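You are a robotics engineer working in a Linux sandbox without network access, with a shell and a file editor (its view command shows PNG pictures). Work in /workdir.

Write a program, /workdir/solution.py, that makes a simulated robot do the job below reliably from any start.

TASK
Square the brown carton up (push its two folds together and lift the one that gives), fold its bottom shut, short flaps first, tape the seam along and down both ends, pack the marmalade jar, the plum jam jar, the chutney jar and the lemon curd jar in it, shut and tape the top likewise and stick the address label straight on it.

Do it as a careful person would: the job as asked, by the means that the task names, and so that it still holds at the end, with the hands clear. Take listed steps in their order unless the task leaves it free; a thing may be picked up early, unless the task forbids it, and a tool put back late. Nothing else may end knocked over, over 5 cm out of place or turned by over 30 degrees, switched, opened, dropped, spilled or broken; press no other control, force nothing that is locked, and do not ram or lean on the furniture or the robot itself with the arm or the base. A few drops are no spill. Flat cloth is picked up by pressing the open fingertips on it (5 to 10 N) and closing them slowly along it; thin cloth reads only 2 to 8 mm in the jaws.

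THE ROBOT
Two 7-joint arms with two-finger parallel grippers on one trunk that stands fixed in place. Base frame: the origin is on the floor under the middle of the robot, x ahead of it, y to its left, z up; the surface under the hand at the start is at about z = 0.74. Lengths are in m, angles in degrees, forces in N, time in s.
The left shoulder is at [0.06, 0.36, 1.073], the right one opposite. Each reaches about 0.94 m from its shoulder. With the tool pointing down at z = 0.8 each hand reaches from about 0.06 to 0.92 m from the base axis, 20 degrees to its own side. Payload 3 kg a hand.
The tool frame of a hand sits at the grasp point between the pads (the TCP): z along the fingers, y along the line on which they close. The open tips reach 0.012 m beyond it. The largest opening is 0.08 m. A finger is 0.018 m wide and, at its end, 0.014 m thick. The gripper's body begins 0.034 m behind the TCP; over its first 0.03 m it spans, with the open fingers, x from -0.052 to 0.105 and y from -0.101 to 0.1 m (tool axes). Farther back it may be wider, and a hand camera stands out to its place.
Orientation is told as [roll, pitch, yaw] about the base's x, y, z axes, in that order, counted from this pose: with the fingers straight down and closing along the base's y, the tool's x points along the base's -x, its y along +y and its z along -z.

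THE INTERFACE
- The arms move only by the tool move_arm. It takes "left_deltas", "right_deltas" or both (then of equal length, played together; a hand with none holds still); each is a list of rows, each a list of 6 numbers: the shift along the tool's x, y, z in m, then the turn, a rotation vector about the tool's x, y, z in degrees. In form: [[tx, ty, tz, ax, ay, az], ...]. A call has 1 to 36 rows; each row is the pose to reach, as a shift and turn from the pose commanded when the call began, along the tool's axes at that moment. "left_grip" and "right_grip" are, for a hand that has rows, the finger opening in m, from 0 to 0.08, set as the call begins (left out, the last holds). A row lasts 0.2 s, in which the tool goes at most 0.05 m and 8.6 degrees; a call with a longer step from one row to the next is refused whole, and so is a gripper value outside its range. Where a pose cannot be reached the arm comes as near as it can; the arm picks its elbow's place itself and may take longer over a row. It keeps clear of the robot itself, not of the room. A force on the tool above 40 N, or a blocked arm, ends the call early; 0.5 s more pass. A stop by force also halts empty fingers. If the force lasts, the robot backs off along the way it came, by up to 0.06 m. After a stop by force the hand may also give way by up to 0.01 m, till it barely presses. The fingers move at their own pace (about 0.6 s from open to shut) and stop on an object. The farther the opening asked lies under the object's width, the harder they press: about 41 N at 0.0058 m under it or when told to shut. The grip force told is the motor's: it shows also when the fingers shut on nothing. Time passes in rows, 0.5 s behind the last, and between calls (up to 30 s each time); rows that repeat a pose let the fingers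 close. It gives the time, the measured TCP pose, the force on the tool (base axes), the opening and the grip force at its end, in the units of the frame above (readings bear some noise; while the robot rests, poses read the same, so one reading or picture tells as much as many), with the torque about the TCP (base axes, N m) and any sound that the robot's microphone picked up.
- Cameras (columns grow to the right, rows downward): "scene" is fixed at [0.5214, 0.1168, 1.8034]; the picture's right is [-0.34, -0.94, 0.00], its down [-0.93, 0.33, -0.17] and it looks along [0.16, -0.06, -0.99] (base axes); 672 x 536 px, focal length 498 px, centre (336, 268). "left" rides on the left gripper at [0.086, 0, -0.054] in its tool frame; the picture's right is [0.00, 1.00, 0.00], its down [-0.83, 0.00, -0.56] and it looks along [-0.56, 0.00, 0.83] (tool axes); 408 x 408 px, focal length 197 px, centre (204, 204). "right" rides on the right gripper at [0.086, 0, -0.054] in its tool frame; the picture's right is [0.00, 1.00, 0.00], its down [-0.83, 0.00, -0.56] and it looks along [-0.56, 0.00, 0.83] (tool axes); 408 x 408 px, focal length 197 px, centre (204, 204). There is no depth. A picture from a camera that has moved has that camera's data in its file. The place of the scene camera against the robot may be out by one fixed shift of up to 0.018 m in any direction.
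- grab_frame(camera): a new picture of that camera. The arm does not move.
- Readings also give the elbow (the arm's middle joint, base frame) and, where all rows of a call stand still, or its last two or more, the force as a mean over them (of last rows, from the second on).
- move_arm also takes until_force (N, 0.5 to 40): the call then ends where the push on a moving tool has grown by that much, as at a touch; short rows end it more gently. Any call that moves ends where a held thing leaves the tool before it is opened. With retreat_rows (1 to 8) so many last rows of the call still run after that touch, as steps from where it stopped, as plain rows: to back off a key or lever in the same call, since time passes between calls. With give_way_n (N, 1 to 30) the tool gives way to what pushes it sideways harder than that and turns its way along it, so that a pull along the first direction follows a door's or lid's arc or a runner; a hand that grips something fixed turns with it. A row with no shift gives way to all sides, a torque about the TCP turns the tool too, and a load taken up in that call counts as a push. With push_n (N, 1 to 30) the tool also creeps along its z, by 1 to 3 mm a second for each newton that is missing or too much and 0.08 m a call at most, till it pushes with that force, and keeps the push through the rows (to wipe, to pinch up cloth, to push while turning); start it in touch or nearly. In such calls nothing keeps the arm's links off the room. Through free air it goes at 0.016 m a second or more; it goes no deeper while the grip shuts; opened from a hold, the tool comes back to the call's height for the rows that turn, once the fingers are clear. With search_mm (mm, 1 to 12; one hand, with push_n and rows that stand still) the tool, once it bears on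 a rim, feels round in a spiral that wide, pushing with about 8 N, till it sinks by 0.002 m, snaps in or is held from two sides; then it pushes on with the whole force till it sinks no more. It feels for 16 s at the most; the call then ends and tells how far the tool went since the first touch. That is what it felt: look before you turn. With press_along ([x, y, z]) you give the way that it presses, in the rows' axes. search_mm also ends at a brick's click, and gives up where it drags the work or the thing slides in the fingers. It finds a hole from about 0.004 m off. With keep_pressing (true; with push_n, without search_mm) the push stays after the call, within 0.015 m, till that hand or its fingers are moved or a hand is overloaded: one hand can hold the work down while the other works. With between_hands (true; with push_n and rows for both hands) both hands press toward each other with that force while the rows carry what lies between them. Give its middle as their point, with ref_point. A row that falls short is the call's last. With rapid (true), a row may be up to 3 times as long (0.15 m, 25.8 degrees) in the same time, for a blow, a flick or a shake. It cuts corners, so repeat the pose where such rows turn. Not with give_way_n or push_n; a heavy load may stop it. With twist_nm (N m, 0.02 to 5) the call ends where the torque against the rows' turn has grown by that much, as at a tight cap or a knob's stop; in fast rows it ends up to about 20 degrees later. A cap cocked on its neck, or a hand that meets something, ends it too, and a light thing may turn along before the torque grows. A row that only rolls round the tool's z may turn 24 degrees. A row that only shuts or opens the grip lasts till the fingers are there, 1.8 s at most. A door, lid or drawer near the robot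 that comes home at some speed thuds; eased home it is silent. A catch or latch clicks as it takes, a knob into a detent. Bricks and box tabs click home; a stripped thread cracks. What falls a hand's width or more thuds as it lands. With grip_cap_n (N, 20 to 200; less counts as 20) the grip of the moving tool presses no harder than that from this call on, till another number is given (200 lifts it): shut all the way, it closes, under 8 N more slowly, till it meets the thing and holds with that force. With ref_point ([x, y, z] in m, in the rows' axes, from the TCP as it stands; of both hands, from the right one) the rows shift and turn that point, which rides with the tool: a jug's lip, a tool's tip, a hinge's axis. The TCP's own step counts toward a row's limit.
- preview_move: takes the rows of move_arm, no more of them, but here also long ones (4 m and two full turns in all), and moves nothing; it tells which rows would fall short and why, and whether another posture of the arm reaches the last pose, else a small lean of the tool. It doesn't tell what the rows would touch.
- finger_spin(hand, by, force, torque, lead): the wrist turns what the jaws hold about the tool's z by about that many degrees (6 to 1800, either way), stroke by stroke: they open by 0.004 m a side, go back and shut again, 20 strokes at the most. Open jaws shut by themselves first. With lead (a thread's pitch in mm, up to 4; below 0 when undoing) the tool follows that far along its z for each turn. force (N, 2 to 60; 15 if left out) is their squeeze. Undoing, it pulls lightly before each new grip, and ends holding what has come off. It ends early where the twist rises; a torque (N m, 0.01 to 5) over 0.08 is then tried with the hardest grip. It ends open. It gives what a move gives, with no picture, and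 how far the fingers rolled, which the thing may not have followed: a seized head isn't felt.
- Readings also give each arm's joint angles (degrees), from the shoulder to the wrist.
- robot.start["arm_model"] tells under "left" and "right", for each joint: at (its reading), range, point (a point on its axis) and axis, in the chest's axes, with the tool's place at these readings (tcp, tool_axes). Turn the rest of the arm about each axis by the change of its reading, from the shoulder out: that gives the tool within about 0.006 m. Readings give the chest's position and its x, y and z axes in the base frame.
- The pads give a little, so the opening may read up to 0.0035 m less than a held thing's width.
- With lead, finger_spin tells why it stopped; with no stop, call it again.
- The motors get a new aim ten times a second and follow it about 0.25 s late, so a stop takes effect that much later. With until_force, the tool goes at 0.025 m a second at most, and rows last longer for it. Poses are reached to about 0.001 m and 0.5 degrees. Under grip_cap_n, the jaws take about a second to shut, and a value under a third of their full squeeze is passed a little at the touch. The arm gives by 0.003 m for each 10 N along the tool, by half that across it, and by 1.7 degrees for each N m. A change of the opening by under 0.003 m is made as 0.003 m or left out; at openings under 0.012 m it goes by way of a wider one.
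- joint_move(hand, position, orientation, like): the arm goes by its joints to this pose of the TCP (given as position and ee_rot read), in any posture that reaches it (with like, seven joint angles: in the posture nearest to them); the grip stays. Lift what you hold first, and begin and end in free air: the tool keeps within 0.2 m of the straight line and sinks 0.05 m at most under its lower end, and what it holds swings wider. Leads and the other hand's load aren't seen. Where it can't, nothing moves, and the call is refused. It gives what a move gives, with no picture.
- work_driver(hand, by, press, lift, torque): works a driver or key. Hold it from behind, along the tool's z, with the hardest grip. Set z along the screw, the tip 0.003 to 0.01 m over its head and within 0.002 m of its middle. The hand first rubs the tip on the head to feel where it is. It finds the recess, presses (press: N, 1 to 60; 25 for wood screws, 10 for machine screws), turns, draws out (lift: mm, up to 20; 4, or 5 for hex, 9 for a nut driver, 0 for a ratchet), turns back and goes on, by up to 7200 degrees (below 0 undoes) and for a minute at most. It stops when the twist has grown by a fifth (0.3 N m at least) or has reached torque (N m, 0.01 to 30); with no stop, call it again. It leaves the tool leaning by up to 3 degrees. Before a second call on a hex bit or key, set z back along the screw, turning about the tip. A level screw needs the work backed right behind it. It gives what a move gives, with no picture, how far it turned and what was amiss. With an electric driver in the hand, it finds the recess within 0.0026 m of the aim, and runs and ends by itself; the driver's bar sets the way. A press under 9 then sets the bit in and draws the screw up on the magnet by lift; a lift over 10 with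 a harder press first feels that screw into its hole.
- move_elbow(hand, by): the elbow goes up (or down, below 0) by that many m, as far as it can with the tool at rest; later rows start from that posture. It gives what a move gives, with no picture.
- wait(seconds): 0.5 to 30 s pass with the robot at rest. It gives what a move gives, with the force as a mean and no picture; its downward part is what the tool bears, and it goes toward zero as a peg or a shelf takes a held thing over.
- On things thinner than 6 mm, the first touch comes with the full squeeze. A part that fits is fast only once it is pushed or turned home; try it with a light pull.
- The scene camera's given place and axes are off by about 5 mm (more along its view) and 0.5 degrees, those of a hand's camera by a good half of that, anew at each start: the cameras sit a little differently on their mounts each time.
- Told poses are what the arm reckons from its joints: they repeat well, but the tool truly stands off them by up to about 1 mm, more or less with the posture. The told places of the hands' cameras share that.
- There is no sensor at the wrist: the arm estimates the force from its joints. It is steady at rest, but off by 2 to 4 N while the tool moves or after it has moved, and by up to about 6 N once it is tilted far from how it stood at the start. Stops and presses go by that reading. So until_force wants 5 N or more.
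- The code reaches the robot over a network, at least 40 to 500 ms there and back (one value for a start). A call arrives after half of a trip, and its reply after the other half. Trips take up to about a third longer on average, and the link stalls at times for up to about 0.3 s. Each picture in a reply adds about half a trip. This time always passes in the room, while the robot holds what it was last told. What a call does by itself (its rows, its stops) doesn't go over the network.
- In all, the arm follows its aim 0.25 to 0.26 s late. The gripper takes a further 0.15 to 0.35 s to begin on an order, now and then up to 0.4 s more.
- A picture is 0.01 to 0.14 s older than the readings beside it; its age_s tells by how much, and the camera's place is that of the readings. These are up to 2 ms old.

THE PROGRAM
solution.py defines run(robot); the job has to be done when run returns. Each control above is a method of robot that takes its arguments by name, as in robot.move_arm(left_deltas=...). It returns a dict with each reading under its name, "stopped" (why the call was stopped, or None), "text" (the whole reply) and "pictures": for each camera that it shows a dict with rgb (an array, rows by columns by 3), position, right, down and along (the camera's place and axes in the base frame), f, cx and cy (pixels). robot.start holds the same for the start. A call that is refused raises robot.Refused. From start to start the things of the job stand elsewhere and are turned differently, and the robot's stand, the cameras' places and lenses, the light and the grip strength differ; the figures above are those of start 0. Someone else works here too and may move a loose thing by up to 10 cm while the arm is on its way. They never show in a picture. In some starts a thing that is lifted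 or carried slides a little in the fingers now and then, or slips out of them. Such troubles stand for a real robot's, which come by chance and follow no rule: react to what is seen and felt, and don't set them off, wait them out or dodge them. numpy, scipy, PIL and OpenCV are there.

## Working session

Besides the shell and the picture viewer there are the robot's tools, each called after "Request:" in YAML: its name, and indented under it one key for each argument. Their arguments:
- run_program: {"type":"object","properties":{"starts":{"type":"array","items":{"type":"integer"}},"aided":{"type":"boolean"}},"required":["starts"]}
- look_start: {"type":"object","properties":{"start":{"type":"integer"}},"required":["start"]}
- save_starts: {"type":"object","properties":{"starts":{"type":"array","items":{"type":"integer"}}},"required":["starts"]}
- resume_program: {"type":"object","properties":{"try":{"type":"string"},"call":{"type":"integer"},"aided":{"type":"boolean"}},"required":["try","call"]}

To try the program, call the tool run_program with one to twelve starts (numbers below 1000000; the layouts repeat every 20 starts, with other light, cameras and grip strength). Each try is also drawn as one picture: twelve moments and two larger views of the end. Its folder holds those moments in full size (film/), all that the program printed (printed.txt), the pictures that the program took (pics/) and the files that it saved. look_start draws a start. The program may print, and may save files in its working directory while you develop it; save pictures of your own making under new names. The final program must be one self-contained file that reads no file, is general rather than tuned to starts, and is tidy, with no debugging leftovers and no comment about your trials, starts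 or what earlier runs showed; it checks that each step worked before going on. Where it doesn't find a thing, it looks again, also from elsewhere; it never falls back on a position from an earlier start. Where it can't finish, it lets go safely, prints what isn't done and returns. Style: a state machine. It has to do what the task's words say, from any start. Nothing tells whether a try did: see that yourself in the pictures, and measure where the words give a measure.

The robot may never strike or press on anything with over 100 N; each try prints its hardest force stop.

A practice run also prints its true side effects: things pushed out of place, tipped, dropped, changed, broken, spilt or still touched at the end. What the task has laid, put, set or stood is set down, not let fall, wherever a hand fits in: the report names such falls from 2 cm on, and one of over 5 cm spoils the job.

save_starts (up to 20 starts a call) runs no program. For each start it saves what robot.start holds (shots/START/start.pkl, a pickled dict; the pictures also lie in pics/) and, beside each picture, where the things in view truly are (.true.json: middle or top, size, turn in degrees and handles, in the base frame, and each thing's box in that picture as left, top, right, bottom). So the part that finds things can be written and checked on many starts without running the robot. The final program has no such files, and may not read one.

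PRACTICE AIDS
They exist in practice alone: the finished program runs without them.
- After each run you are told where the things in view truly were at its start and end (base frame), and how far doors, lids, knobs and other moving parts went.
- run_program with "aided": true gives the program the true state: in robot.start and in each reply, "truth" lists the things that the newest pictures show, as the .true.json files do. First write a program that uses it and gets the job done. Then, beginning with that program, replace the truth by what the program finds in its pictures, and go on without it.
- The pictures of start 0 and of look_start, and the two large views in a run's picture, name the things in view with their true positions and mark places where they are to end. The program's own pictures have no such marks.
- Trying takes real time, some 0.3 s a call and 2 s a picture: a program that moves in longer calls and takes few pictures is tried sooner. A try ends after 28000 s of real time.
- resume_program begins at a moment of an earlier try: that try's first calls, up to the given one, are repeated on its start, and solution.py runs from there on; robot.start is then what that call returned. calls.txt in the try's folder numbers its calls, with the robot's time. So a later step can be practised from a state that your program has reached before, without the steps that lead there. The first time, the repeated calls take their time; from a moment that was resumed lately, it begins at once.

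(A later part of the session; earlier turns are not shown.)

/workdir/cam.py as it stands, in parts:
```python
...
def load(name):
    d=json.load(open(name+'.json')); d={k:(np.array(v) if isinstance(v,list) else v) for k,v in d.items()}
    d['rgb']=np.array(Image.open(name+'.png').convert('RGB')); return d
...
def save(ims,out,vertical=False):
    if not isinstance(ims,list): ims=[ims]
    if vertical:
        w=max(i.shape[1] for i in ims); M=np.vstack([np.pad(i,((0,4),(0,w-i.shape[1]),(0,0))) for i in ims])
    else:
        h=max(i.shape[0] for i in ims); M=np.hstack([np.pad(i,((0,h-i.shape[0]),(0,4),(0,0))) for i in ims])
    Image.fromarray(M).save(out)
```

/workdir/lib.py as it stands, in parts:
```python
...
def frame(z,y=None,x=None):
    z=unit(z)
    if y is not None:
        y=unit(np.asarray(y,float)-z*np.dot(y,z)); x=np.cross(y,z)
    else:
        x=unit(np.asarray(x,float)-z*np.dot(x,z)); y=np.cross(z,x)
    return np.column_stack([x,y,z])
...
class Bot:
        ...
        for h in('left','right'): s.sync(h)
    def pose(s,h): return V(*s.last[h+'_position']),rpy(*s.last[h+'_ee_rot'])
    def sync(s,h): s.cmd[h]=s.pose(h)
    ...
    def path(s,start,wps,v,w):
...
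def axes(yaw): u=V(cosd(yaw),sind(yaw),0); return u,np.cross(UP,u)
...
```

```bash
cd /workdir; mkdir -p src; cat > src/a_base.py <<'E'
"""Erect a flat carton, tape its bottom, pack four jars, tape its top and label it.

Lengths are in metres and angles in degrees, in the robot's base frame. A carton's own
axes are u (along its long walls, from the robot's left to its right) and w (away from
the robot). Everything is located with the two hand cameras.
"""
import math
from dataclasses import dataclass, replace
from functools import cached_property

import cv2
import numpy as np
from scipy.spatial.transform import Rotation

TABLE = 0.74
HANDS = ('left', 'right')
SHOULDER = {'left': np.array([.06, .36, 1.073]), 'right': np.array([.06, -.36, 1.073])}
EASY_POSTURE = [10.7, -3.6, 4.8, 123.7, 0.3, 59.9, 15.4]
OPEN = .08


class Setback(Exception):
    """A step did not come out as planned."""


# ---------------------------------------------------------------- geometry

def vec(*values):
    return np.array(values, float)


UP = vec(0, 0, 1)
DOWNWARD = np.diag([-1., 1., -1.])


def sind(a):
    return math.sin(math.radians(a))


def cosd(a):
    return math.cos(math.radians(a))


def wrap(a, period=360):
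    return (a + period / 2) % period - period / 2


def unit(v):
    return v / np.linalg.norm(v)


def heading(yaw):
    return vec(cosd(yaw), sind(yaw), 0)


def turn(axis, angle):
    return Rotation.from_rotvec(unit(axis) * angle, degrees=True).as_matrix()


def angle_between(a, b):
    return math.degrees(Rotation.from_matrix(a.T @ b).magnitude())


def down(yaw=0.):
    """Tool axes with the fingers straight down and the camera looking towards yaw."""
    return turn(UP, yaw) @ DOWNWARD


def tool_axes(z, x):
    """Tool axes with the fingers along z and the camera on the side x."""
    z = unit(z)
    x = unit(x - z * (x @ z))
    return np.column_stack([x, np.cross(z, x), z])


def leaning(toward, angle, camera):
    """Tool axes with the fingers pointing down and, by angle, toward a level direction."""
    return tool_axes(toward * sind(angle) - UP * cosd(angle), camera)


def tip_at(point, axes, tip=(0, 0, 0)):
    """The tool pose that brings a point given in tool axes to a place."""
    return point - axes @ vec(*tip), axes


def moved(pose, shift):
    return pose[0] + shift, pose[1]


def above(pose, height):
    return moved(pose, UP * height)


@dataclass(frozen=True)
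class Place:
    """A position and heading on the table."""
    x: float = 0.
    y: float = 0.
    yaw: float = 0.

    @property
    def u(self):
        return heading(self.yaw)

    @property
    def w(self):
        return heading(self.yaw + 90)

    def at(self, u=0., w=0., z=TABLE):
        return vec(self.x, self.y, z) + u * self.u + w * self.w

    def toward(self, other, share):
        return Place(self.x + (other.x - self.x) * share, self.y + (other.y - self.y) * share,
                     self.yaw + (other.yaw - self.yaw) * share)

    def distance(self, other):
        return math.hypot(self.x - other.x, self.y - other.y)

    def shifted(self, u=0., w=0., yaw=0.):
        return Place(*self.at(u, w)[:2], self.yaw + yaw)

E
cat > src/b_pic.py <<'E'

# ---------------------------------------------------------------- pictures

WOOD = vec(205, 155, 85)
PAD_OUTLINE = np.array([(-4.5, -23.5), (-8.5, -20.5), (-20.5, 3.5), (-8.5, 24.5), (7.5, 24.5), (12.5, 14.5),
                        (11.5, 7.5), (17.5, -.5), (17.5, -12.5), (13.5, -22.5)])
PAD_SEEN_AT = vec(.044, .0385, .0937)
DIRECTIONS = 12


def ramp(value, low, high):
    return np.clip((value - low) / (high - low), 0, 1)


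def blur(image, sigma):
    return cv2.GaussianBlur(image, (0, 0), sigma)


def peak(scores):
    """Column and row of the best score, to a fraction of a cell."""
    row, col = np.unravel_index(np.argmax(scores), scores.shape)

    def fine(line, i):
        if not 0 < i < len(line) - 1:
            return i
        return i + (line[i + 1] - line[i - 1]) / (2 * (2 * line[i] - line[i - 1] - line[i + 1]) + 1e-9)
    return vec(fine(scores[row], col), fine(scores[:, col], row))


def mount_error(shot):
    """How far a hand camera sits off its told place, from where it sees its open finger pads."""
    light = np.asarray(shot['rgb'], np.float32).max(2)
    pad = np.zeros((71, 71), np.uint8)
    cv2.fillPoly(pad, [np.int32((PAD_OUTLINE + 35) * 16)], 255, cv2.LINE_AA, 4)
    pad = np.float32(pad) / 255
    rim = blur(pad, 3) - pad
    seen = []
    for image in (light, light[:, ::-1]):
        window = image[228:342, 54:168]
        dark, bright = np.percentile(window, (3, 50))
        scores = cv2.matchTemplate(np.float32(ramp(window, dark, (dark + bright) / 2)), rim, cv2.TM_CCORR)
        seen.append(peak(scores) + (54 + 35.5, 228 + 35.5))
    (left, left_row), (right, right_row) = seen
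    right = light.shape[1] - right
    depth = 2 * PAD_SEEN_AT[0] * shot['f'] / (right - left)
    middle = vec((left + right) / 2 - shot['cx'], (left_row + right_row) / 2 - shot['cy'], shot['f'])
    error = PAD_SEEN_AT * (0, 1, 1) - middle * depth / shot['f']
    return error if np.linalg.norm(error) < .011 else np.zeros(3)


class Picture:
    """One frame of a hand camera with its corrected place and colours."""

    def __init__(self, shot, tool, gap, mount, gains):
        self.rgb = np.float32(np.asarray(shot['rgb']) * gains)
        self.axes = np.array([shot['right'], shot['down'], shot['along']], float)
        self.eye = vec(*shot['position']) + mount @ self.axes
        self.focal = shot['f']
        self.centre = vec(shot['cx'], shot['cy']) - .5
        self.clear = self.free_view(tool, gap)

    def project(self, points):
        local = (points - self.eye) @ self.axes.T
        return self.centre + self.focal * local[..., :2] / np.maximum(local[..., 2:], 1e-3)

    def free_view(self, tool, gap):
        """1 where the hand does not hide the view."""
        clear = np.ones(self.rgb.shape[:2], np.uint8)
        parts = [[(x, y, z) for x in (-.01, .024) for y in (-.1, .1) for z in (-.034, -.05)]]
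        for side in (-1, 1):
            parts.append([(x * half, side * (gap / 2 + y), z) for x in (-1, 1)
                          for half, z, ys in ((.011, .014, (-.002, .012)), (.015, -.036, (0, .036))) for y in ys])
        for part in parts:
            corners = self.project(tool[0] + np.array(part) @ tool[1].T)
            cv2.fillConvexPoly(clear, cv2.convexHull(np.int32(corners)), 0)
        clear[[0, -1]] = clear[:, [0, -1]] = 0
        return np.float32(cv2.erode(clear, np.ones((5, 5))))

    def sample(self, image, points):
        """Values of an image at a grid of points in space."""
        pixels = np.float32(np.clip(self.project(points), -9, 999))
        return cv2.remap(image, pixels[..., 0], pixels[..., 1], cv2.INTER_LINEAR)

    @cached_property
    def colours(self):
        """For each kind of surface, how much each pixel looks like it (0 to 1)."""
        red, green, blue = np.moveaxis(blur(self.rgb, .6) + 3, 2, 0)
        warm, yellow = np.log(red / green), np.log(green / blue)
        neutral = ramp(warm, .25, .15) * ramp(yellow, .42, .28)
        kinds = {'red': ramp(warm, .75, 1.05) * ramp(yellow, .75, .5),
                 'tray': ramp(warm, .45, .65) * ramp(yellow, .45, .3),
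                 'tape': ramp(warm + .5 * yellow, .78, .98) * ramp(yellow, .6, .8),
                 'white': neutral * ramp(green, 110, 160),
                 'black': ramp(red, 125, 95) * ramp(warm, .3, .15),
                 'lid': ramp(cv2.morphologyEx(blue, cv2.MORPH_CLOSE, np.ones((3, 3))), 90, 125)}
        return {kind: np.float32(share * self.clear) for kind, share in kinds.items()}

    @cached_property
    def edges(self):
        """Thin maps of the sharp edges, one for each direction of the edge's normal."""
        sharp = blur(self.rgb, .9) - .8 * blur(self.rgb, 3)
        sharp *= 160 / (blur(self.rgb.mean(2), 4) + 30)[..., None]
        dx, dy = cv2.Scharr(sharp, -1, 1, 0) / 32, cv2.Scharr(sharp, -1, 0, 1) / 32
        maps = []
        for k in range(DIRECTIONS):
            c, s = cosd(180 * k / DIRECTIONS), sind(180 * k / DIRECTIONS)
            across = np.linalg.norm(c * dx + s * dy, axis=2)
            along = np.linalg.norm(c * dy - s * dx, axis=2)
            beside = [cv2.warpAffine(across, vec(1, 0, d * c, 0, 1, d * s).reshape(2, 3), across.shape[::-1])
                      for d in (-1, 1)]
            strength = np.maximum(across - 2 * along - .4, 0) * (across >= np.maximum(*beside))
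            maps.append(np.float32(strength / (strength + 1.5) * self.clear))
        return maps

    @cached_property
    def edge_fields(self):
        """The edge maps spread widely and narrowly, with no reward for mere clutter."""
        return {sigma: np.array([2.5 * sigma * (blur(m, sigma) - blur(m, 3 * sigma)) * self.clear
                                 for m in self.edges]) for sigma in (1, 2.5)}

E
cat > dev.py <<'E'
import glob,pickle,json,sys,numpy as np,cv2
from PIL import Image
def build():
    src=''.join(open(f).read() for f in sorted(glob.glob('/workdir/src/*.py'))); open('/workdir/job.py','w').write(src)
build()
sys.path.insert(0,'/workdir')
from job import *
CAM=vec(.086,0,-.054); CAX=np.array([[0,1,0],[-.8268,0,-.5625],[-.5625,0,.8268]])
def shot(name):
    d=json.load(open(name+'.json')); d['rgb']=np.array(Image.open(name+'.png').convert('RGB')); return d
def toolof(s):
    R=np.array([s['right'],s['down'],s['along']]).T@CAX; return vec(*s['position'])-R@CAM,R
def things(n):
    T={}
    for f in sorted(glob.glob('/workdir/shots/%d/pics/*.true.json'%n)):
        for t in json.load(open(f))['things']: T[t['name']]=t
    return T
def pic(name,gap=.08,cal=None,gains=None):
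    s=shot(name); c=shot(cal) if cal else s; m=mount_error(c)
    if gains is None:
        p=Picture(c,toolof(c),.08,m,1); X,Y=np.meshgrid(np.arange(.56,.75,.01),np.arange(-.6,.5,.01)); P=np.stack([X,Y,0*X+TABLE],-1)
        gains=WOOD/np.median(p.sample(p.rgb,P)[p.sample(p.clear,P)>.9],0)
    return Picture(s,toolof(s),gap,m,gains)
def sheet(ims,n=4,out='/workdir/v/a.png'):
    ims=[np.uint8(np.clip(i if i.ndim==3 else np.dstack([i*255]*3),0,255)) for i in ims]
    while len(ims)%n: ims.append(0*ims[0])
    Image.fromarray(np.vstack([np.hstack(ims[i:i+n]) for i in range(0,len(ims),n)])).save(out)
E
python3 - <<'E'
from dev import *
M=np.array([[mount_error(shot(f'shots/{n}/pics/000_{h}')) for h in HANDS] for n in range(20)]).reshape(-1,3)*1000; print(M.mean(0),M.std(0),(abs(M).sum(1)==0).sum())
ims=[]
for n,k in((20,'003_right'),(21,'002_left'),(22,'003_right')):
    p=pic(f'runs/052_start{n}/pics/{k}'); c=p.colours
    print(np.round(1000*mount_error(shot(f'runs/052_start{n}/pics/{k}')),1),np.round(1000*mount_error(shot(f'runs/052_start{n}/pics/000_{k[4:]}')),1))
    ims+=[p.rgb*(.4+.6*p.clear[...,None]),np.dstack([c['red'],c['tape'],c['tray']])*255,np.dstack([c['white'],c['lid'],c['black']])*255,np.max(p.edges,0)]
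sheet(ims)
E
```

```text
[ 0.17370237  0.07923601 -0.0556683 ] [1.57099035 1.65513756 3.26468808] 0
[-2.6  0.  -0.6] [-3.1  0.3 -1.3]
[ 2.3 -0.6  0.2] [ 2.4 -0.6  0.2]
[-3.4 -2.3 -5.5] [-3.2 -1.8 -6.1]
```

View /workdir/v/a.png

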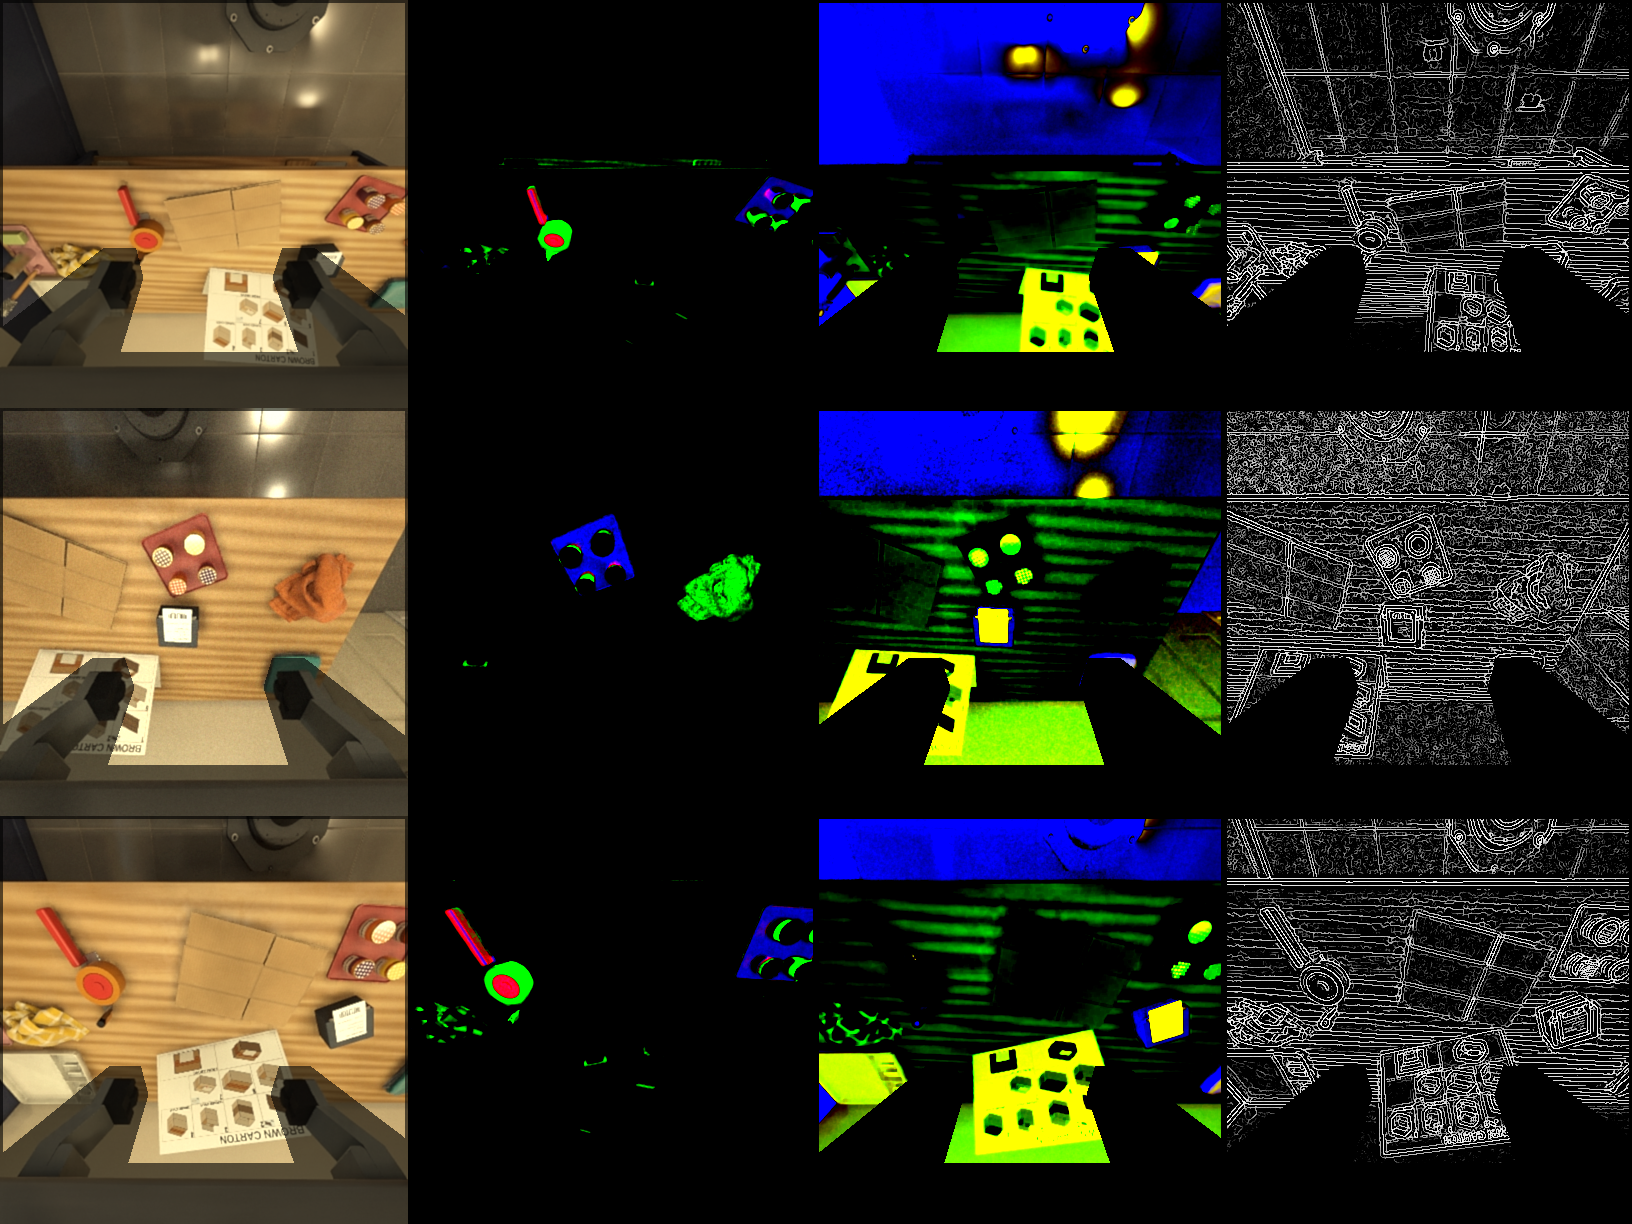

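```bash
cd /workdir && ls && cat lib.py
```

```text
__pycache__
cam.py
col.py
dev.py
exp_pinch.py
job.py
kin.py
lib.py
m.py
maps.py
mont.py
pics
runs
shots
solution.py
src
start0
steps.py
t1.py
v
import numpy as np, math, json
from scipy.spatial.transform import Rotation as Rot, Slerp
from PIL import Image
R0=np.diag([-1.,1.,-1.])
def rpy(r=0,p=0,y=0): return Rot.from_euler('xyz',[r,p,y],degrees=True).as_matrix()@R0
def to_rpy(R): return Rot.from_matrix(R@R0.T).as_euler('xyz',degrees=True)
def V(*a): return np.array(a,float)
def unit(v): v=np.asarray(v,float); return v/np.linalg.norm(v)
def rot(axis,deg): return Rot.from_rotvec(unit(axis)*math.radians(deg)).as_matrix()
def frame(z,y=None,x=None):
    z=unit(z)
    if y is not None:
        y=unit(np.asarray(y,float)-z*np.dot(y,z)); x=np.cross(y,z)
    else:
        x=unit(np.asarray(x,float)-z*np.dot(x,z)); y=np.cross(z,x)
    return np.column_stack([x,y,z])
def ang(Ra,Rb): return math.degrees(Rot.from_matrix(Ra.T@Rb).magnitude())
class Bot:
    def __init__(s,robot):
        s.r=robot; s.last=robot.start; s.cmd={}; s.n=0
        for h in('left','right'): s.sync(h)
    def pose(s,h): return V(*s.last[h+'_position']),rpy(*s.last[h+'_ee_rot'])
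    def sync(s,h): s.cmd[h]=s.pose(h)
    def force(s,h): return V(*s.last[h+'_ft_force'])
    def gap(s,h): return s.last[h+'_finger_gap']
    def path(s,start,wps,v,w):
        out=[];p0,Ra=start
        for p1,Rb in wps:
            p1=np.asarray(p1,float)
            if Rb is None: Rb=Ra
            n=max(1,math.ceil(np.linalg.norm(p1-p0)/v-1e-6),math.ceil(ang(Ra,Rb)/w-1e-6))
            rv=Rot.from_matrix(Ra.T@Rb).as_rotvec()
            for i in range(1,n+1):
                out.append((p0+(p1-p0)*i/n,Ra@Rot.from_rotvec(rv*i/n).as_matrix()))
            p0,Ra=p1,Rb
        return out
    def rows(s,h,poses):
        p0,Ra=s.cmd[h]
        return [[float(x) for x in list(Ra.T@(p-p0))+list(Rot.from_matrix(Ra.T@R).as_rotvec(degrees=True))] for p,R in poses]
    def play(s,plan,grips=None,**kw):
        n=max(len(v) for v in plan.values()); bad=False
        plan={h:v+[v[-1]]*(n-len(v)) for h,v in plan.items()}
        for i in range(0,n,36):
            a={h+'_deltas':s.rows(h,v[i:i+36]) for h,v in plan.items()}
            if grips and i==0:
                for h,g in grips.items():
                    if g is not None: a[h+'_grip']=g
            s.last=s.r.move_arm(**a,**kw)
            if s.last['stopped']:
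                print('STOP',s.last['stopped'][:70])
                for h in s.cmd: s.sync(h)
                return s.last
            for h,v in plan.items():
                s.cmd[h]=v[i:i+36][-1]
                short=[x for k,x in s.last.items() if k.startswith(h+' hand out of reach')]
                if short: print('  SHORT',h,short[0])
                p,R=s.pose(h); e=np.linalg.norm(p-s.cmd[h][0]); a=ang(R,s.cmd[h][1])
                if e>0.015 or a>3: print('  off',h,round(e,4),round(a,1))
                if short and (e>0.003 or a>1): bad=True
            if bad:
                for h in plan: s.sync(h)
                raise RuntimeError('short')
        return s.last
    def go(s,h,*wps,grip=None,v=0.045,w=8,**kw):
        return s.play({h:s.path(s.cmd[h],wps,v,w)},{h:grip},**kw)
    def go2(s,L,R,gl=None,gr=None,v=0.045,w=8,**kw):
        return s.play({'left':s.path(s.cmd['left'],L,v,w),'right':s.path(s.cmd['right'],R,v,w)},{'left':gl,'right':gr},**kw)
    def grip(s,h,g,n=3,**kw):
        return s.play({h:[s.cmd[h]]*n},{h:g},**kw)
    def jm(s,h,p,R,**kw):
        s.last=s.r.joint_move(hand=h,position=[float(x) for x in p],orientation=[float(x) for x in to_rpy(R)],**kw); s.sync(h); return s.last
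    def snap(s,cam,name=None):
        r=s.r.grab_frame(camera=cam); pic=r['pictures'][cam]
        s.truth=r.get('truth')
        if name:
            Image.fromarray(np.asarray(pic['rgb'],np.uint8)).save(name+'.png')
            json.dump({k:np.asarray(v).tolist() for k,v in pic.items() if k!='rgb'},open(name+'.json','w'))
        return pic
    def show(s,tag='',which='lr',q=False):
        l=s.last
        for h in('left','right'):
            if h[0] in which: print(tag,h[0],l['t'],[round(x,3) for x in l[h+'_position']],'F',l[h+'_ft_force'],'g',l[h+'_finger_gap'],*(['q',[round(x) for x in l[h+'_joint angles']]] if q else []))
CAM=V(0.086,0,-0.054); CAMDIR=unit([-0.56,0,0.83])
def look_pose(target,dist,R):
    return np.asarray(target,float)-R@CAMDIR*dist-R@CAM,R
UP=V(0,0,1)
def tr(b,cams=('scene',),name=None):
    T={}
    for c in cams:
        b.snap(c,name and name+('' if c=='scene' else '_'+c))
        for t in b.truth or []: T[t['name']]=t
    return T
def brief(T,tag=''):
    s=tag
    if 'brown carton' in T: t=T['brown carton']; s+=f" C{t['centre']} yaw{t['yaw']} tilt{t['tilt']}"
    if 'brown carton inside' in T: t=T['brown carton inside']; s+=f" in{t['top']} {t['yaw']}"
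    for n,t in sorted(T.items()):
        if 'now' in t: s+=' '+''.join(w[0] if w!='back' else 'k' for w in n.split()[2:])+':%.0f'%t['now']
    print(s)
def carton0(T):
    t=T['brown carton inside']; a=math.radians(t['yaw']); u=V(math.cos(a),math.sin(a),0); w=np.cross(UP,u)
    o=V(*t['top'])+0.045*w; o[2]=0.74
    return o,u,w
def gunR(t,phi):
    t=unit(t); f=math.radians(phi); gx=-(math.cos(f)*t+math.sin(f)*UP); gy=-math.sin(f)*t+math.cos(f)*UP
    return np.column_stack([gx,gy,np.cross(gx,gy)])
ROLLER=V(0.142,-0.05,0)
def ft(b,h,tag):
    print(tag,b.last[h+'_ft_force'],b.last[h+'_ft_torque'],'gap',b.gap(h),b.last[h+'_grasp_force'],'q',[round(x) for x in b.last[h+'_joint angles']],*[l for l in b.last['text'].split('\n') if 'sound' in l or 'heard' in l])
def gun(T,tag=''):
    t=T.get('red tape gun'); print(tag,{k:v for k,v in (t or {}).items() if k not in('name','size','box')},[t for n,t in T.items() if 'tape' in n and 'gun' not in n])
def sind(a): return math.sin(math.radians(a))
def cosd(a): return math.cos(math.radians(a))
def wall(T):
    for n,s in(('left wall',0),('right wall',0),('back wall',1)):
        if 'brown carton '+n in T: v=T['brown carton '+n]['now']; return 180-v if s else v
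import pickle
def truth0(n): return {t['name']:t for t in json.load(open('/workdir/shots/%d/pics/000_scene.true.json'%n))['things']}

def axes(yaw): u=V(cosd(yaw),sind(yaw),0); return u,np.cross(UP,u)
def flatpose(T):
    t=T['brown carton']; return V(t['centre'][0],t['centre'][1],.74),t['yaw']
def heard(b): return ' '.join(l for l in b.last['text'].split('\n') if 'heard' in l)
def ff(b,tag): print(tag,'R',b.force('right'),b.last['right_ft_torque'],b.gap('right'),'L',b.force('left'),heard(b))
```

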